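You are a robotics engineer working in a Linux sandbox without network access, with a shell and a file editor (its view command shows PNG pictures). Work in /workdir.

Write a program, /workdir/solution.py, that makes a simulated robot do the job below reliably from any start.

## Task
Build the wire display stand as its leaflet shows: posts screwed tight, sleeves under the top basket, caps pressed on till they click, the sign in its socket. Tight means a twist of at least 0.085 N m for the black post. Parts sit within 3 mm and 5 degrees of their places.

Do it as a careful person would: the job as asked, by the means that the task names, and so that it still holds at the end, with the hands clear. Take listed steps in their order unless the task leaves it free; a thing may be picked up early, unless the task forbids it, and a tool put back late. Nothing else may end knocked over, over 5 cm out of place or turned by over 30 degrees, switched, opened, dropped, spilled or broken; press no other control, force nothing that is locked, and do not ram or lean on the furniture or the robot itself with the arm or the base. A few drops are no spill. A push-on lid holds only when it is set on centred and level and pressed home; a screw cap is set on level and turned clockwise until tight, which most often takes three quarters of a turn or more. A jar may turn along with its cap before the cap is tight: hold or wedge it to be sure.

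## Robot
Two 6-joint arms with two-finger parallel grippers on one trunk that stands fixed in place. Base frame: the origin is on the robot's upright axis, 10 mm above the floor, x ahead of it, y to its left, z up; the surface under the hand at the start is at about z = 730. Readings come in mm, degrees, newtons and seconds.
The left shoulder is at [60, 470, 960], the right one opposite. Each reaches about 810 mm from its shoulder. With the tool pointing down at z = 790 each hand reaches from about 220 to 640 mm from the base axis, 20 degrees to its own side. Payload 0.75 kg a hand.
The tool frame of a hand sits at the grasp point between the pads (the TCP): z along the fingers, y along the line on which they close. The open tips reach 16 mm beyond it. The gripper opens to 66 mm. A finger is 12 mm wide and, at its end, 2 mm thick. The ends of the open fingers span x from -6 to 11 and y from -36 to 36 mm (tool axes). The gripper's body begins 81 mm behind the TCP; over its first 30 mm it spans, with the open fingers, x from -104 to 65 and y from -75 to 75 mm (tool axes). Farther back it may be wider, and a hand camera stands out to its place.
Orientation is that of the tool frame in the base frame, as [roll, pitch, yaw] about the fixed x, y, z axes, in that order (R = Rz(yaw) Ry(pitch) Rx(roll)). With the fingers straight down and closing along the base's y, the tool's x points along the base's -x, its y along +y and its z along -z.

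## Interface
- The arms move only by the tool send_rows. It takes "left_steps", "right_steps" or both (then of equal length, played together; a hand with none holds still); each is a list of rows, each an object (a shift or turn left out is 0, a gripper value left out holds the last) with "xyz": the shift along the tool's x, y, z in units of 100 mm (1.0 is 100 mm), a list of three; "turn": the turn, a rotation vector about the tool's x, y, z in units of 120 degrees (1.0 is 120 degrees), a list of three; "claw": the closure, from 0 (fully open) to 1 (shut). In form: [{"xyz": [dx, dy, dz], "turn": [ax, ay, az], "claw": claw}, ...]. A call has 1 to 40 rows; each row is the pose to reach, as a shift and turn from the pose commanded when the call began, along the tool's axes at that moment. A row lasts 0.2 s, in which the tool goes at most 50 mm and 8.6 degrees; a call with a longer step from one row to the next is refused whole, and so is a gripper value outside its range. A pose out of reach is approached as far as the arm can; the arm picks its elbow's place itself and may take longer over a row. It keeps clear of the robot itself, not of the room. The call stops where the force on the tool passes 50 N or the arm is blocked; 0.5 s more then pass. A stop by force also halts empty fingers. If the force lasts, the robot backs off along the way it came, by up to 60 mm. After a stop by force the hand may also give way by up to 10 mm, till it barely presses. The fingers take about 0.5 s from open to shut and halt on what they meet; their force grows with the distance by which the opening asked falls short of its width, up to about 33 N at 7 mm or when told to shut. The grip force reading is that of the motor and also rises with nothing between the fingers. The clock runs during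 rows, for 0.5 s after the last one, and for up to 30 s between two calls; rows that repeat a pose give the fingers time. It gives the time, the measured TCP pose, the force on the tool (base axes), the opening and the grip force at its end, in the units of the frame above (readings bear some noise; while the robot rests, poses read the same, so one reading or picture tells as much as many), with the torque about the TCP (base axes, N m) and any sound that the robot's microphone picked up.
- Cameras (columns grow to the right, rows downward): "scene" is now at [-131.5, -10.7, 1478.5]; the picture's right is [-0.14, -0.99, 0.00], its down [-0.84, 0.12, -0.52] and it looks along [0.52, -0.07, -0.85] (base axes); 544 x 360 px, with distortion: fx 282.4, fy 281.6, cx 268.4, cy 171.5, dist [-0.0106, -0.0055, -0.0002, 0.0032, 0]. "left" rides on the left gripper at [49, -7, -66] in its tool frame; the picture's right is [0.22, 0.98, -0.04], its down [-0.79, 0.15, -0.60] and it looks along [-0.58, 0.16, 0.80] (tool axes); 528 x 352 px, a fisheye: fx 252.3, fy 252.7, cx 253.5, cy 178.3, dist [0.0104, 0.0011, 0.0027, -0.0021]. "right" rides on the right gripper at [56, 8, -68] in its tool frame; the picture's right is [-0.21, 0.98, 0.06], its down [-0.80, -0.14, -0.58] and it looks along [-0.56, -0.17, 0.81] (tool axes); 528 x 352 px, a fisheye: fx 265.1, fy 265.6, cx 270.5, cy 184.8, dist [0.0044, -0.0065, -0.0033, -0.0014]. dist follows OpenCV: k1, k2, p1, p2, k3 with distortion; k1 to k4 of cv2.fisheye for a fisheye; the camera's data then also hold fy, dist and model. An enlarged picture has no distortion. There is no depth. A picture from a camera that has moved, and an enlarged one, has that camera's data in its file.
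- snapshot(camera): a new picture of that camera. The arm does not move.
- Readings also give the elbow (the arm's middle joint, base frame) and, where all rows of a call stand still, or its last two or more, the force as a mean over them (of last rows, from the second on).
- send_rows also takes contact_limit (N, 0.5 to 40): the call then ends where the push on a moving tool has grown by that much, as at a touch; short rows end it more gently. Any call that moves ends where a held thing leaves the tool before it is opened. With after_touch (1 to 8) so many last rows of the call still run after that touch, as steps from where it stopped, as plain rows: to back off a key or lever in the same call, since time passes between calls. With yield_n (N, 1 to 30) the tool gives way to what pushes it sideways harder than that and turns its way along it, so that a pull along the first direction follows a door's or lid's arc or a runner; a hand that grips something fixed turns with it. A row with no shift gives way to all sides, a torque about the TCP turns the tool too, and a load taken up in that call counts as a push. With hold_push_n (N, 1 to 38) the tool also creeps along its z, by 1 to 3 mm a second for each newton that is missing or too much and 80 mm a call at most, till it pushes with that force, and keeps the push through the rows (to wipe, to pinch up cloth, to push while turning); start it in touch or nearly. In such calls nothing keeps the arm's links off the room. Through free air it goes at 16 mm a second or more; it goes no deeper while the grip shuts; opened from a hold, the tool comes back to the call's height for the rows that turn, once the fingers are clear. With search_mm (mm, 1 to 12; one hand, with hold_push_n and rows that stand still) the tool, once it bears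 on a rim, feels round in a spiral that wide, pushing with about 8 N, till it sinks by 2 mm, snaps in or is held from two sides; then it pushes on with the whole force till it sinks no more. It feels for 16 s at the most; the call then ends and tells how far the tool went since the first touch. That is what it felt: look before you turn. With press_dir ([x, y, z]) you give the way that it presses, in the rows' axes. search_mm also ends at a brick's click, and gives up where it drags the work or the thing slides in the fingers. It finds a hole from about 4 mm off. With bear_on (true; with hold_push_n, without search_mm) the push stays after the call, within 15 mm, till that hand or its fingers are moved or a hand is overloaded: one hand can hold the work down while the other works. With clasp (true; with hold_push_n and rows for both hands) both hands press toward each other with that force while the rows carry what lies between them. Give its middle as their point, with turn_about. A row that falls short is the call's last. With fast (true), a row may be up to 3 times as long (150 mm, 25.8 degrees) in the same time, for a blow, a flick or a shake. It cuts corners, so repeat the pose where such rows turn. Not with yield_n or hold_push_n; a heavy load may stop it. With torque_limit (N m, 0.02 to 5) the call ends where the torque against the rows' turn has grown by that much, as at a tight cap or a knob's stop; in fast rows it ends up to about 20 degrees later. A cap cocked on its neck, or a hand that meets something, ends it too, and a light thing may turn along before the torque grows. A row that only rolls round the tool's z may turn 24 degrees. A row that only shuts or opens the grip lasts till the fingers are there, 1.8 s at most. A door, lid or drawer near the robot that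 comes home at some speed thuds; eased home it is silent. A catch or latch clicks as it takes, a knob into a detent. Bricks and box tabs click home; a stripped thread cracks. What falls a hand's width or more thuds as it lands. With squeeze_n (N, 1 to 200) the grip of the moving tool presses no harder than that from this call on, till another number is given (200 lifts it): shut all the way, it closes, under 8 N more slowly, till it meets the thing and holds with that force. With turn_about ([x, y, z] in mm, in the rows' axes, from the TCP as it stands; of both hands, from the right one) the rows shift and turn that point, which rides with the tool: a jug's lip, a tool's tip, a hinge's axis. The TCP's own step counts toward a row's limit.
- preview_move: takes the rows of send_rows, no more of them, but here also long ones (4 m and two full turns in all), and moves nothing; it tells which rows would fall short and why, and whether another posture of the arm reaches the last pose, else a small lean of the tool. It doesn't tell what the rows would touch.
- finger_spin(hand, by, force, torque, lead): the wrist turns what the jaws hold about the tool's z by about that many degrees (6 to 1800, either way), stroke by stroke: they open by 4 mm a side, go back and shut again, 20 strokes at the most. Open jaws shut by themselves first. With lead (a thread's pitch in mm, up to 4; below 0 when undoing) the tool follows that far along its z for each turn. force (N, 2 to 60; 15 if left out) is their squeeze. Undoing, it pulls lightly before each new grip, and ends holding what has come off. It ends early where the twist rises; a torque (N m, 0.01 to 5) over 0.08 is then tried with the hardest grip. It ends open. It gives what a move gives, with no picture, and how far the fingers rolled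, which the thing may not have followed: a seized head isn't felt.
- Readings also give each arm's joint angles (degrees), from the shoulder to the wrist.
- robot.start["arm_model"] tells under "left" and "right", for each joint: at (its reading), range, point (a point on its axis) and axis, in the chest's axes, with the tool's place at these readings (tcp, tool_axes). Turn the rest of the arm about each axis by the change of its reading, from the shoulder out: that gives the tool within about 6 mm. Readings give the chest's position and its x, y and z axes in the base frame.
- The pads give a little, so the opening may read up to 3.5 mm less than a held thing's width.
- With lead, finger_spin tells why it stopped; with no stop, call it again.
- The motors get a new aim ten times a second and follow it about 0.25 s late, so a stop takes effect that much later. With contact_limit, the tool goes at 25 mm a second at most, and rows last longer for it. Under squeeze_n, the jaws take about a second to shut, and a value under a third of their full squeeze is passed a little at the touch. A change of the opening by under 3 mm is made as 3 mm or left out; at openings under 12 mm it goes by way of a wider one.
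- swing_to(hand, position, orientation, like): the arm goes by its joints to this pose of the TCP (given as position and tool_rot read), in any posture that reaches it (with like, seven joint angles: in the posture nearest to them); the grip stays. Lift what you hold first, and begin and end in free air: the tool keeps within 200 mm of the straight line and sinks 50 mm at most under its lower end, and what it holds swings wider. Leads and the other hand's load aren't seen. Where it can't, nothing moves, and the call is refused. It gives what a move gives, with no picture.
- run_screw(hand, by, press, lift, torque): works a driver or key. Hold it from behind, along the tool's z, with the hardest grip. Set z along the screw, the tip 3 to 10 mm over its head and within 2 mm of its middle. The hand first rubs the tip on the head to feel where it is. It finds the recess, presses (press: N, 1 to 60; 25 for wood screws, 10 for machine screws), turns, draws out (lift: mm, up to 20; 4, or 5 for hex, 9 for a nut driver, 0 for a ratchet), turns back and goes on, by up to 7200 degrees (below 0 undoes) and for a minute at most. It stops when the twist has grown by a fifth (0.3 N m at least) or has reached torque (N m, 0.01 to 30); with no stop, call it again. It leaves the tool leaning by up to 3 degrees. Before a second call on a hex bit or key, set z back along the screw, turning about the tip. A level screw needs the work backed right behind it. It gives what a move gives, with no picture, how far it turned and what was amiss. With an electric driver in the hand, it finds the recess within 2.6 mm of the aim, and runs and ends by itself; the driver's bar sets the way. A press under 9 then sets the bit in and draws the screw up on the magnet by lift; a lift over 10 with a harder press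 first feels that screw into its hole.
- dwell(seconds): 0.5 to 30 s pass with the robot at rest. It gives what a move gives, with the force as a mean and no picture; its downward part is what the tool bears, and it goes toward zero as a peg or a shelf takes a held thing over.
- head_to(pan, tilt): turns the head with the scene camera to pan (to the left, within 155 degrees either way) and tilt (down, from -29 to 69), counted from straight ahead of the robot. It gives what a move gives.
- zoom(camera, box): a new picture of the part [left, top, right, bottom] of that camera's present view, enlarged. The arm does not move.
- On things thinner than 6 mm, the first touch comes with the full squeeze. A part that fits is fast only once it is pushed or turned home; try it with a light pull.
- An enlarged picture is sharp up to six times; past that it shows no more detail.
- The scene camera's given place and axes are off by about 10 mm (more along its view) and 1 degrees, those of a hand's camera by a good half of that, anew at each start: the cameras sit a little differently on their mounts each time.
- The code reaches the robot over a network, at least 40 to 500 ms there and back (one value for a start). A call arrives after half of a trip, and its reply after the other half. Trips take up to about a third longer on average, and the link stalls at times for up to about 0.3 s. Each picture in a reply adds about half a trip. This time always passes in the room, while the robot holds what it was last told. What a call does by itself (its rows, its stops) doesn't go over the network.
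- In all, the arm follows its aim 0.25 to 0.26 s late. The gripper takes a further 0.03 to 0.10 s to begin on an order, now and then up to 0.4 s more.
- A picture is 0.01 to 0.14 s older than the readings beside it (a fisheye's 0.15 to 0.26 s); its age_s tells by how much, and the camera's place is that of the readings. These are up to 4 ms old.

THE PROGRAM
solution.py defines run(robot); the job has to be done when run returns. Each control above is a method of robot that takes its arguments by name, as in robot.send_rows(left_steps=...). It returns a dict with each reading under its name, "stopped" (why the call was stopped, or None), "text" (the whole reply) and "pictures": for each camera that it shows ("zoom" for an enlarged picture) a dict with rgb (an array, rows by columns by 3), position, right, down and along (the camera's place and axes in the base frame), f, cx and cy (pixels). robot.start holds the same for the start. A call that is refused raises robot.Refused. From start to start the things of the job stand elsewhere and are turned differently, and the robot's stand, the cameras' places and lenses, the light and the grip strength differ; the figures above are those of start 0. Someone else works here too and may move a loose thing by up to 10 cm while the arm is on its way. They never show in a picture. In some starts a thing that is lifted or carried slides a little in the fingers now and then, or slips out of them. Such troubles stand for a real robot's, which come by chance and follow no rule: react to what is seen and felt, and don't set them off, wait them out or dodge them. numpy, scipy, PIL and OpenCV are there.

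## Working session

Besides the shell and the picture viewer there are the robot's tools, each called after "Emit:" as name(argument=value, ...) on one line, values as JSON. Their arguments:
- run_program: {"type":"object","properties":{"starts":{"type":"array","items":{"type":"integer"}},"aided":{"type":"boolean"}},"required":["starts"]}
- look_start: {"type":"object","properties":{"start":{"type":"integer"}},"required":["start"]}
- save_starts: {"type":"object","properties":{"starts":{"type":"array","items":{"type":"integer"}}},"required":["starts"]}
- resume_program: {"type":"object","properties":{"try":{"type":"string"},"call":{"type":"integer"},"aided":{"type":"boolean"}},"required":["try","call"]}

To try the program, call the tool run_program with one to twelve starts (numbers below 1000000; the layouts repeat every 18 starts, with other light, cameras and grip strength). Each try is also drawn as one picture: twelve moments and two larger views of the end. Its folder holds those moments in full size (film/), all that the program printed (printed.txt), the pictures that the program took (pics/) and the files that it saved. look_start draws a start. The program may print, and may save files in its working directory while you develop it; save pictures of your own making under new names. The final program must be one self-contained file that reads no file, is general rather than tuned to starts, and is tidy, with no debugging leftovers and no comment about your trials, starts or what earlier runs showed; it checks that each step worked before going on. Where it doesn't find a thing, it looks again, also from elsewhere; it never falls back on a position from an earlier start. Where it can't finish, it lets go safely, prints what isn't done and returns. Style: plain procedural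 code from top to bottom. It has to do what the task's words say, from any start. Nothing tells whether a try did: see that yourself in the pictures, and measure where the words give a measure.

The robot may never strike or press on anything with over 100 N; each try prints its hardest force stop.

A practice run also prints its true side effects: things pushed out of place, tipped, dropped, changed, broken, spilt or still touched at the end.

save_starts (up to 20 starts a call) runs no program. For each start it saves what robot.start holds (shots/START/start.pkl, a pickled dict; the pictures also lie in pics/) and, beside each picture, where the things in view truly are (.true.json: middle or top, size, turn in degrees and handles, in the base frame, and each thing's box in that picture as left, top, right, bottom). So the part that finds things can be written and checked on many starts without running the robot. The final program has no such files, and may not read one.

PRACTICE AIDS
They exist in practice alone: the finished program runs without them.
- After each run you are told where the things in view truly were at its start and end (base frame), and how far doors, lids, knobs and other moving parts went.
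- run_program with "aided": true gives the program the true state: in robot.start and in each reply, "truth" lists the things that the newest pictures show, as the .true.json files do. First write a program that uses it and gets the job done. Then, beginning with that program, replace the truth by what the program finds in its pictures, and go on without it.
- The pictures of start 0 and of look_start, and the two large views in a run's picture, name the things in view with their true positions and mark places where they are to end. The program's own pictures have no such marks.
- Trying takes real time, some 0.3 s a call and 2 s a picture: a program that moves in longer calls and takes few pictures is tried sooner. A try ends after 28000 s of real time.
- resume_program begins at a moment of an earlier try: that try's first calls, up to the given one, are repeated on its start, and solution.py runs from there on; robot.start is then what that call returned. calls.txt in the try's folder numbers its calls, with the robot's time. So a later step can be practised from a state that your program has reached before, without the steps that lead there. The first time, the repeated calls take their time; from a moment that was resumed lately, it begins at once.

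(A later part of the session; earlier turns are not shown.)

```bash
cd /workdir && cat src/plan.py; cat src/kin.py
```

```text
# ---------------------------------------------------------------- planning how to take and set down things

OPENING = {"post": 34.0, "sleeve": 38.0, "cap": 35.0, "sign": 22.0, "base": 32.0, "basket": 18.0}
LIFT = {"post": 42.0, "sleeve": 26.0, "cap": 22.0, "sign": 30.0, "base": 34.0, "basket": 36.0}
GRASP_HEIGHT = {"post": POST_LENGTH - 13, "sleeve": 17.5, "cap": 9.0, "sign": SIGN_TOP - 13, "base": STUD_FOOT - 5.5, "basket": 21.7}
PAD_DEPTH = {"post": 6.0, "sleeve": 8.5, "cap": 10.5, "sign": 5.0, "base": 10.5, "basket": -1.0}
ENTRY = {"post": STUD_TOP - STUD_FOOT, "sleeve": POST_LENGTH - RING_TOP, "basket": POST_LENGTH - RING_TOP - FLANGE,
         "cap": 9.0, "sign": 17.8}
LOOK_GAP = 18.0
RELAY_COST = 5.0
PASSING_COST = 3.0


def seat(job, kind, corner=0, base=None):
    """Where a part sits in the finished stand."""
    shelf = UP * (STUD_FOOT + RING_TOP + FLANGE)
    place = {"post": CORNERS[corner] + UP * STUD_FOOT, "sleeve": CORNERS[corner] + UP * (STUD_FOOT + RING_TOP),
             "cap": CORNERS[corner] + UP * (STUD_FOOT + POST_LENGTH - ENTRY["cap"]),
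             "basket": shelf, "sign": shelf + SOCKET - UP * ENTRY["sign"]}
    if kind == "sign" and job["basket"]["state"] == "fitted":
        base = job["basket"]["pose"] @ shift(-shelf * job["scale"])
    return (job["work"] if base is None else base) @ shift(place[kind] * job["scale"])


def later_obstacles(job, kind, ignore=(), corner=None):
    """What will stand in the way when a part of this kind goes on, but for the post at the given corner."""
    frames = [("base", job["work"])] + [("post", seat(job, "post", k)) for k in range(4) if k != corner and kind != "post"]
    if kind == "basket":
        frames += [("sleeve", seat(job, "sleeve", k)) for k in range(4)]
    else:
        frames.append(("basket", seat(job, "basket") if kind in ("cap", "sign") else job["work"] @ job["parking"]))
    gone = things_of(job, "base", "basket") + [thing for thing in job["things"] if kind != "post"
                                               and (thing["kind"] == "post" or thing["state"] == "fitted")]
    return obstacles(job, gone + list(ignore)) + [one for kind, frame in frames for one in thing_prisms(job, kind, frame)]


def pads_of(kind):
    return np.array([2.5, 0.0, PAD_DEPTH[kind]])


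def holds_of(job, kind):
    """The poses that a thing may have in the tool's frame, and how awkward each is."""
    if kind in ROUND:
        ways = grid((0,), (0,), (0,), np.arange(-60, 61, 4))
    elif kind == "sign":
        ways = grid((0, -19, 19, -38, 38), (0,), (0,), np.arange(-56, 57, 4))
    elif kind == "base":
        ways = np.vstack([grid((x,), (y,), np.arange(0, 360, 15), np.arange(-48, 49, 6)) for x, y, _ in CORNERS])
    else:
        ways = np.vstack([grid(xs, (y,), headings, np.arange(-52, 53, 4))
                          for xs, y, headings in (((-110, 110), 0, (90, 270)), ((0,), -60, (0, 180)))])
    x, _, heading, tilt = ways.T
    tools = pose(tool_rot(heading, tilt), np.insert(ways[:, :2], 2, GRASP_HEIGHT[kind], axis=1) * job["scale"])
    holds = shift(pads_of(kind)) @ inverse(tools)
    return holds, (kind == "sign") * (x / 25) ** 2 + (kind == "base") * np.maximum(holds[:, 0, 3] / 60 + 0.7, 0) ** 2


def twins_of(kind, step=5):
    """The turns that leave a thing as it was."""
    return pose(rot_z(np.arange(0, 360, step if kind in ROUND else 180 if kind == "sign" else 360)))


def posture_cost(q):
    """How badly a posture suits fine work: a low shoulder, a stretched elbow, a straight wrist, a rolled forearm or hand."""
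    return (np.maximum(q[..., 1] - 60, 0) ** 2 / 60 + np.maximum(45 - q[..., 2], 0) ** 2 / 300
            + np.maximum(30 - np.abs(q[..., 4]), 0) ** 2 / 150 + (q[..., 3] / 55) ** 2 + (q[..., 5] / 170) ** 2)


def stance_costs(job, hand, kind, frames, holds, lift, prisms, least_gap=2.5):
    """Cost of taking or leaving a thing at these poses in these holds; infinite where the arm cannot get there and up again."""
    tools = frames @ inverse(holds)
    costs = np.full(tools.shape[:-2], np.inf)
    tilt = 180 - tilt_of(tools)
    good = (tilt < 62) & (length(apply(tools, -HAND_LENGTH * UP) - SHOULDER[hand]) < length(UPPER_ARM) + FOREARM)
    q = joints_for(hand, np.stack([tools[good], shift(lift * UP) @ tools[good]], 1))
    reached = (np.ptp(q, axis=1).max(-1, initial=0) < 50) & (q[:, 0, 1] - job[hand]["errors"][1] < JOINT_HIGH[1] + 1)
    good[good], q = reached, q[reached]
    balls = arm_balls(hand, q, hand_balls(job, hand, OPENING[kind]))
    gap = ball_gaps(balls, [one for one in prisms if one[-1] > job["table"] + BOARD_TOP + 1]).min((1, 2), initial=100)
    over_table = (balls[:, 0, :, 2] - balls[:, 0, :, 3] + np.where(balls[:, 0, :, 3] < 8, 100, -2)) - job["table"]
    gap = np.minimum(gap, over_table.min(-1, initial=100)) - least_gap
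    spare = SHOULDER_STRENGTH - gravity_torques(hand, q[:, 0], WEIGHT[kind], np.broadcast_to(holds, tools.shape)[good][:, :3, 3])[:, 1]
    strain = 3 * np.maximum(1 - spare, 0) ** 2
    sight = np.insert(np.linspace(job[hand]["mount"][:3, 3], pads_of(kind), 10)[1:7], 3, 7.0, axis=1)
    strain += 1.5 * (ball_gaps(placed_balls(tools[good], sight), prisms).min(-1, initial=100) < 0)
    costs[good] = np.where(gap > 0, posture_cost(q).max(-1, initial=0) + strain + 60 / (np.abs(gap) + 4) ** 2, np.inf)
    return costs + (tilt / 45) ** 2 + (tilt / 48) ** 4


def lift_of(job, kind, frames):
    """How far a thing has to go straight up from these poses to be free."""
    height = np.min(frames[..., 2, 3]) - job["table"]
    if kind == "basket" and height > 25 and np.min(length(frames[..., :2, 3] - job["work"][:2, 3])) < 60:
        return (STUD_FOOT + POST_LENGTH) * job["scale"] + LOOK_GAP - height
    return ENTRY[kind] + LOOK_GAP if height > 45 else LIFT[kind]


def hold_costs(job, hand, kind, frames, prisms, step=5):
    """For each twin of a thing at these poses and each hold on it, the cost of taking or leaving it there."""
    holds, awkward = holds_of(job, kind)
    if kind in ROUND and np.min(frames[..., 2, 3]) > job["table"] + 45:
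        awkward = np.maximum(holds[:, 0, 2] + 0.25, 0) ** 2 * 6
    twins = frames[..., None, None, :, :] @ twins_of(kind, step)[:, None]
    return stance_costs(job, hand, kind, twins, holds, lift_of(job, kind, frames), prisms) + awkward


def least_costs(job, kind, frames, prisms, step=5):
    """For each hand and each hold, the least cost of taking or leaving a thing at these poses."""
    return np.array([hold_costs(job, hand, kind, frames, prisms, step).min(-2) for hand in HANDS])


def seat_costs(job, kind, corner=None):
    return least_costs(job, kind, seat(job, kind, corner or 0), later_obstacles(job, kind, (), corner))


def plan_passing(job, kind, giver, holds, onward, prisms):
    """For each of the giver's holds, the cost of handing a thing over in the air, and both tools' poses."""
    taker = OTHER[giver]
    onward = onward[HANDS.index(taker)]
    x, y, z, yaw = grid((270, 340, 410), (-80, 0, 80), (130, 240, 310), np.arange(0, 360, 15)).T
    frames = pose(rot_z(yaw), np.stack([x, y, z + job["table"]], -1))
    frames = frames[ball_gaps(placed_balls(frames, thing_balls(job, kind)), prisms).min(-1) > 25]
    giving = stance_costs(job, giver, kind, frames[:, None], holds, LIFT[kind], prisms, 15.0)
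    givers = placed_balls(inverse(holds), hand_balls(job, giver, OPENING[kind]))[:, :, None]
    best = [(np.inf, None, None)] * len(holds)
    for hold in np.flatnonzero(np.isfinite(onward))[::2]:
        for tool in twins_of(kind) @ inverse(holds_of(job, kind)[0][hold]):
            takers = np.vstack(placed_balls(shift(np.outer((-1, 0, 1), LIFT[kind] * UP)) @ tool, hand_balls(job, taker, OPENING[kind])))
            gap = (length(givers[..., :3] - takers[:, :3]) - givers[..., 3] - takers[:, 3]).min((1, 2))
            if gap.max() > 8:
                costs = giving + stance_costs(job, taker, kind, frames, inverse(tool), LIFT[kind], prisms, 15.0)[:, None]
                total = np.where(gap > 8, costs.min(0) / 2 + onward[hold] + PASSING_COST + 200 / gap ** 2, np.inf)
                best = [old if old[0] <= cost else (cost, frame @ inverse(given), frame @ tool)
                        for old, cost, frame, given in zip(best, total, frames[costs.argmin(0)], holds)]
    return best


def plan_fetch(job, thing, onward, prisms, may_pass=False):
    """The cheapest way to get a thing in hand, given the onward cost of each hand and hold."""
    kind, plans = thing["kind"], []
    holds = holds_of(job, kind)[0]
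    first = [hold_costs(job, hand, kind, thing["pose"], prisms) for hand in HANDS]
    for passing in range(1 + may_pass):
        for side, hand in enumerate(HANDS):
            costs = first[side] + onward[side]
            if passing and first[side].min() + 2 * PASSING_COST + onward[1 - side].min() < min(plan["cost"] for plan in plans):
                some = np.isfinite(first[side].min(0))
                costs[:, some] = first[side][:, some] + [way[0] for way in plan_passing(job, kind, hand, holds[some], onward, prisms)]
            twin, hold = np.unravel_index(np.argmin(costs + variety(job, costs.shape)), costs.shape)
            plans.append({"cost": costs.min(), "hand": hand, "hold": (side, hold),
                          "tool": thing["pose"] @ twins_of(kind)[twin] @ inverse(holds[hold])})
    return min(plans, key=lambda plan: plan["cost"])


def off_board(job, points):
    """How far points lie outside the outline of the board."""
    return (np.abs(apply(inverse(job["board"]["pose"]), points)[..., :2]) - job["board"]["boxes"][0][1]).max(-1)


def table_spots(job, kind, places, prisms):
    """Poses (from x, y, yaw) in which a thing stands firm on the table, or a small one on the board, and the room round each."""
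    frames = pose(rot_z(places[:, 2]), np.insert(places[:, :2], 2, job["table"], axis=1))
    if kind in ROUND:
        outside = off_board(job, frames[:, :3, 3])
        frames = (shift(np.outer(outside < 0, BOARD_TOP * UP)) @ frames)[(outside > 17) | (outside < -14)]
        prisms = [one for one in prisms if one[-1] > job["table"] + BOARD_TOP + 1]
    feet = apply(inverse(job["corner"]) @ frames, CORNERS * job["scale"] * (kind not in ROUND))
    room = ball_gaps(placed_balls(frames, thing_balls(job, kind)), [one for one in prisms if one[-1] > job["table"] + 1])
    return frames, np.minimum(room.min(-1), feet[..., :2].min((1, 2)) - 6)


def plan_relay(job, thing, onward, reserved=()):
    """The cheapest way to bring a small part to a spot on the table from where it can go on."""
    kind = thing["kind"]
    now, later = obstacles(job, [thing]), later_obstacles(job, kind, [thing])
    first = least_costs(job, kind, thing["pose"], now)
    spots, room = table_spots(job, kind, grid(np.arange(290, 700, 14), np.arange(-400, 460, 14), (0,)), now + later + list(reserved))
    spots, costs = spots[room > 8], 250 / room[room > 8] ** 2
    crowded = np.maximum(40 - ball_gaps(np.insert(spots[:, :3, 3] + 130 * UP, 3, 60, axis=1), now + later), 0) / 30
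    far = np.array([np.maximum(length(spots[:, :2, 3] - SHOULDER[hand][:2]) - 580, 0) ** 2 / 9000 for hand in HANDS])
    rough = costs + crowded + sum((far + np.minimum(leg.min(1), 50)[:, None]).min(0) for leg in (first, onward))
    order = np.argsort(rough - 0.5 * np.random.default_rng(0).gumbel(size=len(rough)))
    best = {"cost": np.inf}
    for some in np.array_split(order[:120], 4):
        if len(some) and best["cost"] > RELAY_COST + first.min():
            leaving = least_costs(job, kind, spots[some], later, 20) + onward[:, None]
            total = least_costs(job, kind, spots[some], now, 20) + (costs[some] + leaving.min((0, 2)))[:, None]
            plan = plan_fetch(job, thing, total.min(1), now)
            best = min(best, dict(plan, spot=spots[some[total.argmin(1)[plan["hold"]]]]), key=lambda plan: plan["cost"])
    return best


def plan_parking(job):
    """The cheapest way to lay the basket across the base, such that it can later be lifted out and set on the posts."""
    basket = job["basket"]
    turn, y = grid((-90, 90), (0, -10, -20)).T
    parkings = pose(rot_z(turn), np.outer(y, [0, 1, 0]) + UP * (SHELF_HEIGHT + 23.5) * job["scale"])
    now, spots = obstacles(job, [basket]), job["base"]["pose"] @ parkings
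    leaving = least_costs(job, "basket", job["work"] @ parkings, later_obstacles(job, "basket")) + seat_costs(job, "basket")[:, None]
    total = least_costs(job, "basket", spots, now) + leaving.min((0, 2))[:, None]
    plan = plan_fetch(job, basket, total.min(1), now)
    return dict(plan, spot=spots[total.argmin(1)[plan["hold"]]])


def tugged(job, frames, corners, ways):
    """The poses that the base passes when a corner is drawn along a way: it turns such that its feet slide least."""
    feet, turns, path = CORNERS * job["scale"], np.linspace(-0.6, 0.6, 61), [frames]
    step = ways / 12
    for _ in range(12):
        hitch = (path[-1] @ shift(feet[corners]))[:, :3, 3]
        swirl = np.radians(np.cross(UP, apply(path[-1], feet) - hitch[:, None]))
        turn = turns[length(unit(step)[:, None] + turns[:, None, None, None] * swirl).sum(-1).argmin(0)]
        path.append(pose(rot_z(turn * length(step)), hitch + step) @ shift(-hitch) @ path[-1])
    return np.stack(path, 1)


def off_work_place(job, frames):
    return length(apply(frames, CORNERS) - apply(job["work"], CORNERS)).max(-1)


def base_walks(job, prisms, first_costs):
    """Ways to walk the base to its work place, corner by corner, the best first: cost, corners, and the poses of each go."""
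    feet = CORNERS * job["scale"]
    balls = np.vstack([thing_balls(job, "base"), placed_balls(job["parking"], thing_balls(job, "basket"))])
    balls, prisms = balls[length(balls[:, :2]) > 90], [one for one in prisms if one[-1] > job["table"] + 1]
    walks, whole = [(0.0, [], [job["base"]["pose"][None]])], []
    for go in range(6):
        which, corner, share, aside = grid(range(len(walks)), range(4), (0.25, 0.4, 0.55, 0.7, 0.85, 1.0), (-24, -12, 0, 12, 24)).T
        which, corner = which.astype(int), corner.astype(int)
        starts = np.array([walk[2][-1][-1] for walk in walks])[which]
        hitch = (starts @ shift(feet[corner]))[:, :3, 3]
        ways = (rot_z(aside) @ (apply(job["work"], feet)[corner] - hitch)[..., None])[..., 0] * share[:, None] * [1, 1, 0]
        paths = tugged(job, starts, corner, ways)
        room = np.minimum(ball_gaps(placed_balls(paths[:, ::3], balls), prisms).min(-1),
                          (apply(inverse(job["corner"]) @ paths[:, ::3], feet)[..., 0].min(-1) - 3) / 1.3)
        room = np.maximum(room[:, 1:] + np.maximum(5 - room[:, :1], 0), 1e-3).min(1)
        reach = np.min([length(hitch[:, :2] - SHOULDER[hand][:2]) for hand in HANDS], axis=0)
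        costs = (np.array([walk[0] for walk in walks])[which] + 1 + ((3 + length(ways) / 12) / room) ** 2
                 + (wrap(yaw_of(paths[:, -1]) - yaw_of(starts)) / 40) ** 2
                 + (np.maximum(reach - 560, 0) ** 2 / 3000 if go else first_costs[corner]))
        missing = off_work_place(job, paths[:, -1])
        order = np.argsort(costs + np.sqrt(missing) / 3)
        order = order[np.sort(np.unique(((which * 4 + corner) * 100 + share * 20)[order], return_index=True)[1])]
        longer = [(costs[k], walks[which[k]][1] + [corner[k]], walks[which[k]][2] + [paths[k]]) for k in order[:24]]
        whole += [(cost + (missing[k] / 5) ** 2, corners, goes[1:]) for (cost, corners, goes), k in zip(longer, order)]
        walks = [walk for walk in longer if walk[0] + 1 < min(one[0] for one in whole)][:16]
        if not walks:
            break
    return sorted(whole, key=lambda walk: walk[0])


def plan_slide(job, prisms):
    """The next go of the base's walk, with the basket on it: the hand, its hold and the path; and the poses of the whole walk."""
    start = job["base"]["pose"]
    holds, awkward = holds_of(job, "base")
    first = least_costs(job, "base", start, prisms + thing_prisms(job, "basket", start @ job["parking"])).reshape(2, 4, -1)
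    plans = []
    for cost, corners, goes in base_walks(job, prisms, first.min((0, 2)) / 2)[:12]:
        for hand, costs in zip(HANDS, first[:, corners[0]]):
            some = corners[0] * len(costs) + np.argsort(costs)[:80]
            later = [stance_costs(job, hand, "base", frame, holds[some], LIFT["base"], prisms + thing_prisms(job, "basket", frame @ job["parking"]))
                     for frame in goes[0][3::3]]
            along = inverse(start @ inverse(holds[some]))[:, 1, :3] @ unit(pose_gap(goes[0][-1], start, CORNERS[corners[0]])[:3])
            total = cost + (np.sort(costs)[:80] + np.max(later, axis=0) + awkward[some]) / 2 - 0.5 * along ** 2
            hold = holds[some[np.argmin(total + variety(job, len(total)))]]
            plans.append({"cost": total.min(), "hand": hand, "tool": start @ inverse(hold), "path": goes[0], "walk": np.vstack(goes)})
    plan = min(plans, key=lambda plan: plan["cost"])
    return plan if plan["cost"] < 80 else dict(plan, cost=np.inf)


def upright_over(hand, frames):
    """The tool's pose with the fingers pointing down the z axis of these frames, at their origin."""
    return frames @ pose(tool_rot(bearing(hand, frames[..., :3, 3]) - yaw_of(frames), 0.0))


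def upright_costs(job, base):
    """For each hand and each corner, the cost of standing upright over the post."""
    tops = np.stack([seat(job, "cap", corner, base) @ shift(28 * UP) for corner in range(4)])
    return np.nan_to_num([posture_cost(joints_for(hand, upright_over(hand, tops))) for hand in HANDS], nan=np.inf)


def choose_work_place(job):
    """Settle on the pose for the base at which all the parts are best put on. Tells whether there is one."""
    sign = things_of(job, "sign")[0]
    fixed = obstacles(job, things_of(job, "base", "basket", "sleeve", "cap"))
    frames, room = table_spots(job, "base", grid(np.arange(330, 520, 6), np.arange(-280, 260, 6), np.arange(-115, -64, 5)), fixed)
    frames, room = frames[room > 6], room[room > 6]
    costs = upright_costs(job, frames).min(0).sum(0) + ((yaw_of(frames) + 90) / 25) ** 2 + 150 / room ** 2
    from_left = length(apply(frames, CORNERS * job["scale"])[..., :2] - SHOULDER["left"][:2])
    costs += np.sum(np.maximum(from_left - 640, 0) ** 2, axis=1) / 5000 + (frames[:, 1, 3] / 110) ** 2
    for part in things_of(job, "sleeve", "cap"):
        costs += 0.4 * np.all(np.abs(apply(inverse(frames), part["pose"][:3, 3])[:, :2]) < [135, 85], axis=1)
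    choices = [(np.inf, None, None)]
    while costs.min(initial=np.inf) + 9 < min(choice[0] for choice in choices) and len(choices) < 30:
        job["work"], cost = frames[costs.argmin()], costs.min()
        costs[length(apply(frames, CORNERS) - apply(job["work"], CORNERS)).max(-1) < 16] = np.inf
        onward = seat_costs(job, "sign")
        cost += min(plan_fetch(job, sign, onward, later_obstacles(job, "sign", job["things"]))["cost"], onward.min() + 10 * PASSING_COST)
        if cost + 9 < min(choice[0] for choice in choices):
            parking = plan_parking(job)
            job["parking"] = inverse(job["base"]["pose"]) @ parking["spot"]
            choices.append((cost + parking["cost"] / 4 + plan_slide(job, fixed)["cost"], job["work"], job["parking"]))
    cost, job["work"], job["parking"] = min(choices, key=lambda choice: choice[0])
    return cost < np.inf


def pairings(job, kind, corners):
    """Share out the loose parts of a kind among the corners: part, corner, and the cost of carrying it straight there."""
    parts = in_state(things_of(job, kind), "loose")
    if len(parts) < len(corners):
        raise Trouble("a %s is missing" % kind)
    first = np.array([least_costs(job, kind, part["pose"], later_obstacles(job, kind, [part])) for part in parts])
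    costs = (first[:, None] + [seat_costs(job, kind, corner) for corner in corners]).min((2, 3))
    return [(parts[i], corners[j], costs[i, j]) for i, j in zip(*linear_sum_assignment(np.minimum(costs, 2 * RELAY_COST)))]
"""Builds the wire display stand with two arms and their hand cameras.

Lengths are in mm and angles in degrees. A pose is a 4 x 4 matrix; most functions also take stacks of them.
"""
import cv2
import numpy as np
from scipy import ndimage
from scipy.linalg import block_diag
from scipy.optimize import linear_sum_assignment
from scipy.sparse.csgraph import dijkstra
from scipy.spatial.transform import Rotation


class Trouble(Exception):
    """A step that could not be done."""


# ---------------------------------------------------------------- poses

UP = np.array([0.0, 0.0, 1.0])
ORIGIN = np.zeros(3)


def rot_about(axis, deg):
    i, j = (axis + 1) % 3, (axis + 2) % 3
    out = np.zeros(np.shape(deg) + (3, 3))
    out[..., axis, axis] = 1.0
    out[..., i, i] = out[..., j, j] = np.cos(np.radians(deg))
    out[..., j, i] = np.sin(np.radians(deg))
    out[..., i, j] = -out[..., j, i]
    return out


def rot_x(deg):
    return rot_about(0, deg)


def rot_y(deg):
    return rot_about(1, deg)


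def rot_z(deg):
    return rot_about(2, deg)


def rot_of(vector):
    return Rotation.from_rotvec(vector, degrees=True).as_matrix()


def vector_of(rot):
    return Rotation.from_matrix(rot).as_rotvec(degrees=True)


def pose(rot, position=ORIGIN):
    out = np.zeros(np.broadcast_shapes(np.shape(rot)[:-2], np.shape(position)[:-1]) + (4, 4))
    out[..., :3, :3] = rot
    out[..., :3, 3] = position
    out[..., 3, 3] = 1.0
    return out


def shift(position):
    return pose(np.eye(3), position)


def inverse(frame):
    back = np.swapaxes(frame[..., :3, :3], -1, -2)
    return pose(back, -(back @ frame[..., :3, 3:])[..., 0])


def apply(frame, points):
    points = np.asarray(points, float)
    turned = points @ np.swapaxes(frame[..., :3, :3], -1, -2)
    return turned + (frame[..., :3, 3] if points.ndim == 1 or frame.ndim == 2 else frame[..., None, :3, 3])


def length(v):
    return np.linalg.norm(v, axis=-1)


def unit(v):
    return np.asarray(v, float) / np.maximum(length(v), 1e-12)[..., None]


def wrap(deg, period=360.0):
    return (deg + period / 2) % period - period / 2


def angle_of(y, x):
    return np.degrees(np.arctan2(y, x))


def yaw_of(frame):
    return angle_of(frame[..., 1, 0], frame[..., 0, 0])


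def tilt_of(frame):
    return angle_of(length(frame[..., :2, 2]), frame[..., 2, 2])


def grid(*axes):
    return np.stack(np.meshgrid(*axes, indexing="ij"), -1).reshape(-1, len(axes)).astype(float)


def pose_gap(goal, frame, point=ORIGIN):
    """The shift of a point that rides on a frame, and the turn, that lead from the frame to the goal."""
    return np.append(apply(goal, point) - apply(frame, point), vector_of(goal[:3, :3] @ frame[:3, :3].T))


# ---------------------------------------------------------------- the arms' build

HANDS = ("left", "right")
OTHER = {"left": "right", "right": "left"}
SIDE = {"left": -1.0, "right": 1.0}
SHOULDER = {"left": np.array([60.0, 470.0, 960.0]), "right": np.array([60.0, -470.0, 960.0])}
UPPER_ARM = np.array([59.55, 0.0, 300.0])
FOREARM = 300.0
HAND_LENGTH = 199.7
JOINT_LOW = np.array([-168.0, -98.0, 22.0, -165.0, -96.0, -165.0])
JOINT_HIGH = np.array([168.0, 69.0, 170.0, 165.0, 118.0, 165.0])
TOOL_IN_LINK = rot_y(90.0)
FULL_OPENING = 66.0


def chain(hand, q):
    """Tool pose, a point on each joint's axis, and the axes, for joint angles q."""
    s = SIDE[hand]
    waist = rot_z(s * q[..., 0])
    elbow = SHOULDER[hand] + waist @ rot_y(q[..., 1]) @ UPPER_ARM
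    fore = waist @ rot_y(q[..., 1] + q[..., 2] - 90.0)
    wrist = elbow + FOREARM * fore[..., 0]
    rolled = fore @ rot_x(s * q[..., 3])
    link = rolled @ rot_y(q[..., 4]) @ rot_x(s * q[..., 5])
    shoulder = np.broadcast_to(SHOULDER[hand], elbow.shape)
    points = np.stack([shoulder, shoulder, elbow, wrist, wrist, wrist], -2)
    axes = np.stack([s * waist[..., 2], waist[..., 1], waist[..., 1],
                     s * fore[..., 0], rolled[..., 1], s * link[..., 0]], -2)
    return pose(link @ TOOL_IN_LINK, wrist + HAND_LENGTH * link[..., 0]), points, axes


def forward(hand, q):
    return chain(hand, q)[0]


def jacobian(hand, q, point=ORIGIN):
    """Tool pose, and the shift of a point on the tool and its turn for one degree of each joint."""
    tool, points, axes = chain(hand, q)
    return tool, np.vstack([np.radians(np.cross(axes, apply(tool, point) - points)).T, axes.T])


def joints_for(hand, tool):
    """Joint angles for a tool pose, with the forearm rolled least; NaN where it is out of reach."""
    s = SIDE[hand]
    wrist = tool[..., :3, 3] - HAND_LENGTH * tool[..., :3, 2] - SHOULDER[hand]
    upper, span, crook = length(UPPER_ARM), length(wrist), angle_of(UPPER_ARM[0], UPPER_ARM[2])
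    raised = np.arccos(np.clip((upper ** 2 + span ** 2 - FOREARM ** 2) / (2 * upper * span), -1, 1))
    bent = np.arccos(np.clip((span ** 2 - upper ** 2 - FOREARM ** 2) / (2 * upper * FOREARM), -1, 1))
    yaw = angle_of(wrist[..., 1], wrist[..., 0])
    q1 = angle_of(length(wrist[..., :2]), wrist[..., 2]) - np.degrees(raised) - crook
    q2 = np.degrees(bent) + crook
    link = rot_y(90.0 - q1 - q2) @ rot_z(-yaw) @ tool[..., :3, :3] @ TOOL_IN_LINK.T
    q3 = wrap(angle_of(link[..., 1, 0], -link[..., 2, 0]), 180.0)
    link = rot_x(-q3) @ link
    q4 = angle_of(-link[..., 2, 0], link[..., 0, 0])
    q5 = angle_of(-link[..., 1, 2], link[..., 1, 1])
    q = np.stack([s * yaw, q1, q2, s * q3, q4, s * q5], -1)
    return np.where(np.all((q >= JOINT_LOW) & (q <= JOINT_HIGH), -1, keepdims=True), q, np.nan)


def solve_near(hand, goal, q, point=ORIGIN):
    """Joint angles close to q that bring a point of the tool to its place at the goal pose."""
    weight = np.array([1, 1, 1, 3, 3, 3.0])
    start = q
    for _ in range(12):
        tool, slopes = jacobian(hand, q, point)
        step = np.linalg.lstsq(np.vstack([slopes * weight[:, None], 0.15 * np.eye(6)]),
                               np.append(pose_gap(goal, tool, point) * weight, 0.15 * (start - q)), rcond=None)[0]
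        q = np.clip(q + step / max(1.0, np.abs(step).max() / 15), JOINT_LOW - 2, JOINT_HIGH + 2)
        if np.abs(step).max() < 0.005:
            break
    return q


def tool_rot(heading, tilt, roll=0.0):
    """Tool axes: fingers tilted from straight down toward the heading, then rolled about themselves."""
    return rot_z(heading) @ rot_y(180.0 - tilt) @ rot_z(roll)


def bearing(hand, point):
    return angle_of(point[..., 1] - SHOULDER[hand][1], point[..., 0] - SHOULDER[hand][0])
```

```bash
cd /workdir && sed -n 150,368p src/vis.py; cat src/devlog.py
```

```text
    pieces = []
    counts = np.clip(np.round(span / spacing), 0, 70).astype(int)
    i = np.repeat(np.arange(len(rods)), counts)
    t = np.concatenate([(np.arange(n) + 0.5) / max(n, 1) for n in counts])[:, None]
    s = np.clip(lean[i], -1, 1)[:, None]
    for side in (1.0, -1.0):
        out = side * across[i] * np.sqrt(1 - s ** 2) + toward[i] * s
        points = rods[i, :3] + t * span[i, None] * axis[i] + out * (rods[i, 6:7] + t * (rods[i, 7:8] - rods[i, 6:7]))
        pieces.append((points, unit(axis[i] + out * slope[i, None]), out, np.abs(lean[i]) < 1))
    counts = np.where(rods[:, 6] > 3.0, np.clip(2 * np.pi * rods[:, 6] / spacing, 16, 120), 0).astype(int)
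    i = np.repeat(np.arange(len(rods)), counts)
    turn = np.concatenate([2 * np.pi * (np.arange(n) + 0.5) / max(n, 1) for n in counts])[:, None]
    out = across[i] * np.cos(turn) + toward[i] * np.sin(turn)
    for end, sign in ((0, -1.0), (1, 1.0)):
        points = rods[i, 3 * end:3 * end + 3] + out * rods[i, 6 + end, None]
        face_seen, wall_seen = sign * (level[i] - end * span[i]) > 0, np.sin(turn[:, 0]) > lean[i]
        pieces.append((points, np.cross(axis[i], out), out + sign * axis[i], face_seen != wall_seen))
    points, tangents, outward, real = (np.concatenate(piece) for piece in zip(*pieces))
    normals = unit(np.cross(points, tangents))
    normals *= np.sign(np.sum(normals * outward, axis=1))[:, None]
    return points[real], tangents[real], normals[real]


def contour_pixels(pic, points, tangents, normals):
    """Pixels of contour points, the outward direction there, and the pixels to a millimetre."""
    pixels = project(pic, points)
    along = unit(project(pic, points + 0.1 * tangents) - pixels)
    out = np.stack([-along[:, 1], along[:, 0]], -1)
    gain = np.sum(out * (project(pic, points + 0.1 * normals) - pixels), axis=1) * 10
    return pixels, out * np.sign(gain)[:, None], np.abs(gain)


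def visible_outline(pic, shape, frame, hidden):
    """The points of a shape's contour and of its faces' edges that are in view, with tangents and normals."""
    pieces = [np.zeros((3, 0, 3))]
    if len(shape[0]):
        contour = np.array(outline(pic, moved(frame, shape[0])))
        pixels, out, _ = contour_pixels(pic, *contour)
        own = silhouette(pic, shape, frame, 2)
        pieces.append(contour[:, np.all([sample(own, (pixels + gap * out) * 2 + 0.5) < 100 for gap in (1.5, 3.0)], axis=0)])
    for line, faces in shape[1]:
        line = apply(frame, line)
        for first, last in zip(line, line[1:]):
            if np.sum(faces @ frame[:3, :3].T @ unit(first) < (-0.12 if len(shape[0]) else 0.0)) == 1:
                count = 1 + int(length(project(pic, last) - project(pic, first)) / 5)
                points = first + (last - first) * (np.arange(count)[:, None] + 0.5) / count
                tangents = np.tile(unit(last - first), (count, 1))
                pieces.append(np.array([points, tangents, unit(np.cross(points, tangents))]))
    contour = np.concatenate(pieces, axis=1)
    pixels, out, _ = contour_pixels(pic, *contour)
    keep = (contour[0, :, 2] > 15) & np.all((pixels > 4) & (pixels < np.array(hidden.shape[::-1]) - 5), axis=1)
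    return contour[:, keep & (sample(hidden, pixels + 2 * out) < 100) & (sample(hidden, pixels - out) < 100)]


def find_edges(pic, image, points, tangents, normals, reach, contrast=0.03):
    """For each contour point, the plane through the camera and the nearest edge, and that edge's strength.

    In an image with one channel an edge is a rise outward; with more channels it is any change.
    """
    pixels, out, gain = contour_pixels(pic, points, tangents, normals)
    steps = np.arange(-np.ceil(reach) - 1.5, np.ceil(reach) + 1.6, 0.5)
    profile = sample(image, pixels[:, None] + steps[:, None] * out[:, None])
    rise = (profile[:, 4:] + profile[:, 3:-1] - profile[:, 1:-3] - profile[:, :-4]) / 3
    rise = length(rise) if rise.ndim == 3 else rise
    before, here, after = rise[:, :-2], rise[:, 1:-1], rise[:, 2:]
    peak = (here >= before) & (here > after) & (here > contrast)
    best = np.argmax(peak * np.sqrt(np.abs(here)) * np.exp(-0.5 * (steps[3:-3] / (0.8 * reach)) ** 2), axis=1)
    row = np.arange(len(points))
    a, b, c = before[row, best], here[row, best], after[row, best]
    offset = steps[3:-3][best] + 0.25 * np.clip((a - c) / np.minimum(a - 2 * b + c, -1e-9), -1, 1)
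    planes = unit(np.cross(rays(pic, pixels + offset[:, None] * out), tangents))
    planes *= (np.sign(np.sum(planes * normals, axis=1)) * gain)[:, None]
    return planes, peak[row, best] * np.clip(b / (3 * contrast), 0, 1)


def fit_shape(pic, image, shape, frame, doubt, reaches, hidden=None, start=None):
    """Move a shape from its expected pose (frame, in the camera's) till its contours lie on the image's edges.

    doubt is the covariance of that pose: turns, then shifts, in the shape's own axes. Returns the pose
    found, what the picture alone tells of it (an inverse covariance), and how many points found their edge.
    """
    expected, frame = frame, frame if start is None else start
    trust = np.linalg.inv(doubt)
    blur = max(0.5, pic["f"] / length(frame[:3, 3]) * 0.12)
    for turn, reach in enumerate(reaches):
        if turn in (0, len(reaches) - 2):
            points, tangents, normals = visible_outline(pic, shape, frame, pic["hidden"] if hidden is None else hidden)
            if len(points) < 10:
                return {"pose": expected, "told": np.zeros((6, 6)), "share": 0.0, "count": 0}
            local = apply(inverse(frame), points), tangents @ frame[:3, :3], normals @ frame[:3, :3]
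        planes, found = find_edges(pic, image, apply(frame, local[0]), local[1] @ frame[:3, :3].T,
                                   local[2] @ frame[:3, :3].T, max(reach, 3 * blur))
        swell = 0.0
        for spread in np.maximum(reach * np.array([0.7, 0.4, 0.25]), blur):
            error = np.sum(planes * apply(frame, local[0]), axis=1) + swell
            weight = found / (1 + (error / spread) ** 2) ** 2 / (1 + 4 * spread ** 2)
            turned = planes @ frame[:3, :3]
            slopes = np.hstack([np.radians(np.cross(local[0], turned)), turned, np.ones((len(error), 1))])
            told, pull = slopes.T @ (slopes * weight[:, None]), slopes.T @ (weight * error)
            told[6, 6] += 2.0 / blur ** 2
            change = inverse(expected) @ frame
            pull += np.append(trust @ np.append(vector_of(change[:3, :3]), change[:3, 3]), 2.0 / blur ** 2 * swell)
            step = -np.linalg.solve(told + np.pad(trust, (0, 1)), pull)
            frame = frame @ pose(rot_of(step[:3]), step[3:6])
            swell += step[6]
    good = found * (np.abs(np.sum(planes * apply(frame, local[0]), axis=1) + swell) < 1.6 * blur)
    pic.setdefault("dbg", []).append((project(pic, apply(frame, local[0])), good > 0, swell))  #dev
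    pic["close"] = np.mean(found * np.exp(-((np.sum(planes * apply(frame, local[0]), axis=1) + swell) / 0.9) ** 2))  #dev
    return {"pose": frame, "told": told[:6, :6] - np.outer(told[:6, 6], told[6, :6]) / told[6, 6],
            "share": good.mean(), "count": good.sum()}


def motion_in(frame):
    """The matrix that carries a small turn and shift over into the axes of the given frame."""
    back = frame[:3, :3].T
    return np.block([[back, np.zeros((3, 3))], [back @ np.radians(np.cross(np.eye(3), frame[:3, 3])).T, back]])


def doubt_of(degrees, millimetres, frame=np.eye(4)):
    """Covariance of a thing's pose from turns and shifts of the axes in which it has the given frame."""
    return motion_in(frame) * np.append(np.broadcast_to(degrees, 3), np.broadcast_to(millimetres, 3)) ** 2.0 @ motion_in(frame).T


def redness(pic, points, hidden):
    """The share of these points, in the camera's frame, that show red or pink; those that are hidden count half."""
    pixels = project(pic, points)
    colours = np.log(sample(tints(pic), pixels))
    red = (colours @ [1, -1.5, 0.5] > 0.3) & (colours[..., 0] > -0.3)
    return np.where(sample(hidden, pixels, 255) < 100, red, 0.5).mean(-1)


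def search_shape(pic, image, shape, paint, frame, doubt, hidden):
    """Among poses that the doubt allows, the one whose contours lie best on edges and whose paint lies best on red."""
    chance = np.random.default_rng(3)
    points, _, normals = visible_outline(pic, shape, frame, np.zeros_like(hidden))
    if len(points) < 10:
        return frame
    some = chance.permutation(len(points))[:160]
    gain = pic["f"] / np.median(length(points))
    points, normals = apply(inverse(frame), points[some]), normals[some] @ frame[:3, :3]
    slopes = np.hstack([np.radians(np.cross(points, normals)), normals])
    spread = np.sqrt(np.mean(np.sum(slopes @ doubt * slopes, axis=1)))
    root, best = np.linalg.cholesky(doubt), np.zeros((20, 6))
    for width in 1.2 * 0.5 ** np.arange(max(1, np.log2(spread / 0.12))):
        gap = np.clip(0.35 * width * spread, 1.5 / gain, 2.5 + 1.5 / gain)
        smooth = cv2.GaussianBlur(image, (0, 0), 0.6 * gap * gain)
        draws = np.vstack([best, np.repeat(best, 30, axis=0) + width * chance.normal(size=(600, 6))])
        frames = frame @ pose(rot_of((draws @ root.T)[:, :3]), (draws @ root.T)[:, 3:])
        outer, inner = (project(pic, apply(frames, points + side * gap * normals)) for side in (1, -1))
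        rise = sample(smooth, outer) - sample(smooth, inner)
        strength = np.tanh((length(rise) if rise.ndim == 3 else 2 * rise) / 0.6)
        scores = np.where(sample(hidden, inner, 255) < 100, strength, 0.2).mean(-1) - 0.004 * np.sum(draws ** 2, axis=1)
        if len(paint):
            scores += 0.7 * redness(pic, apply(frames, paint), hidden)
        best = draws[np.argsort(-scores)[:20]]
    return frames[np.argmax(scores)]


def search_level(pic, rods, frame, reach, swing, hidden):
    """Poses in a frame's plane, within a reach and a swing of it, that lay a shelf's level wires on dark lines; the best first."""
    level, size, turns = rods[rods[:, 2] == rods[:, 5]], 135 + reach, np.arange(-swing, swing + 0.1, 0.75)
    cells = grid(*[np.arange(-size, size + 1)] * 2).reshape(2 * size + 1, -1, 2)
    image = np.where(hidden, np.nan, tints(pic).max(-1))
    scores = np.zeros((len(turns), 2 * reach + 1, 2 * reach + 1), np.float32)
    for height in np.unique(level[:, 2]):
        plan = sample(image, project(pic, apply(frame, np.insert(cells, 2, height, axis=-1))), np.nan)
        for score, turn in zip(scores, turns):
            turned = cv2.warpAffine(plan, cv2.getRotationMatrix2D((size, size), -turn, 1.0), plan.shape)
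            for axis in (0, 1):
                wires = level[(level[:, 2] == height) & (level[:, axis] != level[:, 3 + axis])]
                if len(wires):
                    dark = sum(np.tanh(np.nan_to_num(np.roll(turned, side, 1 - axis) - turned) / 0.2) for side in (3, -3))
                    sums = np.cumsum(dark, axis)
                    for sign, ends in ((-1, wires[:, :2]), (1, wires[:, 3:5])):
                        for i, j in np.round(ends).astype(int) + size - reach:
                            score += sign * sums[i:i + 2 * reach + 1, j:j + 2 * reach + 1]
    tops = np.argwhere(scores == ndimage.maximum_filter(scores, 5))
    turn, x, y = tops[np.argsort(-scores[tuple(tops.T)])[:4]].T
    return frame @ pose(rot_z(turns[turn])) @ shift(np.stack([x - reach, y - reach, 0 * x], -1))


def covered_by(job, pic, things):
    """Mask of the pixels that the hand's fingers or these things take up."""
    mask = np.zeros_like(pic["hidden"])
    for thing in things:
        mask |= silhouette(pic, shape_of(job, thing["kind"]), inverse(pic["pose"]) @ thing["pose"])
    return pic["hidden"] | cv2.dilate(mask, disc(2 + pic["f"] / 250))


def measure(job, pic, thing, doubt):
    """Fit a thing to a picture near where it is thought to be, leaving out what stands in front of it.

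    The base is fitted together with the black parts that are fast on it.
    """
    def distance(one):
        return length(outer_points(job, one).mean(0) - pic["pose"][:3, 3]) - 100 * (one["state"] == "held")

    rods, lines = shape_of(job, thing["kind"])
    joined = [part for part in things_of(job, "post", "basket") if part["state"] == "fitted" and thing is job["base"]]
    for part in joined:
        rods = np.vstack([rods, moved(inverse(thing["pose"]) @ part["pose"], rods_of(job, part["kind"]))])
    in_front = [other for other in things_of(job, "basket", *WANTED) if not any(other is one for one in joined + [thing])
                and other["state"] != "lost" and distance(other) < distance(thing) + 150 * (thing["kind"] not in WANTED)]
    hidden = covered_by(job, pic, in_front)
    image = tints(pic) if thing["kind"] in WANTED else tints(pic).max(-1)
    frame = inverse(pic["pose"]) @ thing["pose"]
    paint = np.reshape([points * job["scale"] for points, face in PAINT.get(thing["kind"], [])
                        if frame[:3, :3] @ face @ unit(apply(frame, points.mean(0))) < -0.25], (-1, 3))
    edge_on = thing["kind"] == "sign" and not len(paint)
    if edge_on:
        rods, lines = shape_of(job, "plate")
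        hidden &= ~silhouette(pic, shape_of(job, "ridge"), frame) if job[pic["hand"]]["load"] is thing else 255
    start = search_shape(pic, image, (rods, lines), paint, frame, doubt, hidden)
    wires_off = (0, -1, 1) if thing["kind"] not in WANTED and doubt[3, 3] > 16 else (0,)
    fit = max((fit_shape(pic, image, (rods, lines), frame, doubt, (6, 4, 2.5, 1.5, 1.5), hidden,
                         start @ shift([wires * WIRE_PITCH * job["scale"], 0, 0])) for wires in wires_off), key=lambda fit: fit["share"])
    if thing["kind"] == "sign" and not edge_on and redness(pic, apply(fit["pose"], paint), hidden) < 0.5:
        fit["share"] = 0.0
    return dict(fit, pose=pic["pose"] @ fit["pose"], sure=not edge_on)

# ---- development only ----
import pickle, time, traceback, zlib, base64
np.set_printoptions(suppress=True, precision=2, linewidth=200, legacy='1.25')
class Logged:
    def __init__(s, robot):
        s.r = robot; s.start = robot.start; s.Refused = robot.Refused; s.n = 0
        s.log = [(0, 'start', {}, s.strip(robot.start))]; s.truth = robot.start.get('truth')
    def strip(s, r):
        o = {k: v for k, v in r.items() if k != 'pictures'}
        o['pictures'] = {c: {k: v for k, v in p.items() if k != 'rgb'} for c, p in r.get('pictures', {}).items()}
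        return o
    def __getattr__(s, name):
        def f(**kw):
            s.n += 1
            try:
                r = getattr(s.r, name)(**kw)
            except s.Refused as e:
                s.log.append((s.n, name, kw, {'refused': str(e)})); NOTES.append('%d refused %s' % (s.n, str(e)[:150])); raise
            s.log.append((s.n, name, kw, s.strip(r)))
            if r.get('truth'): s.truth = r['truth']
            for k, v in r.items():
                if 'out of reach' in k or 'sound' in k or 'hear' in k: NOTES.append('%d %s: %s' % (s.n, k[:80], str(v)[:80]))
            return r
        return f
EXTRA = {'pics': {}, 'marks': {}}; NOTES = []
def note(job, *what):
    NOTES.append('%d ' % job['robot'].n + ' '.join('%.2f' % w if isinstance(w, (float, np.floating)) else str(w) for w in what))
def slim(p): return {k: v for k, v in p.items() if k not in ('rgb', 'tints', 'hidden')}
_take = take_picture
def take_picture(job, *a, **k):
    p = _take(job, *a, **k); p['dbg'] = []; EXTRA['pics'][p['n']] = slim(p); return p
def frozen(job):
    j = {k: v for k, v in job.items() if k not in ('robot', 'views')}
    for h in HANDS: j[h] = dict(j[h], lens=dict(slim(j[h]['lens']), shape=j[h]['lens']['rgb'].shape))
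    return zlib.compress(pickle.dumps(j))
def thaw(robot, blob):
    job = pickle.loads(zlib.decompress(blob)); job.update(robot=robot, views=[])
    for h in HANDS: job[h]['lens']['rgb'] = np.zeros(job[h]['lens']['shape'], np.uint8)
    return job
def mark(job, name):
    EXTRA['marks'][name] = (job['robot'].n, frozen(job)); note(job, 'MARK', name)
_inner_run = run
def run(robot):
    L = Logged(robot)
    t0 = time.time(); c0 = time.process_time()
    try:
        _inner_run(L)
    except Exception:
        NOTES.append(" > ".join(f.name + ":" + str(f.lineno) for f in traceback.extract_tb(__import__("sys").exc_info()[2])[2:]) + " " + traceback.format_exc().splitlines()[-1]); print(traceback.format_exc().splitlines()[-1])
    finally:
        pickle.dump(L.log, open('log.pkl', 'wb'))
        pickle.dump(EXTRA, open('extra.pkl', 'wb'))
        open('notes.txt', 'w').write('\n'.join(NOTES) + '\n')
        print('real %.0f s, cpu %.0f s' % (time.time() - t0, time.process_time() - c0))
```

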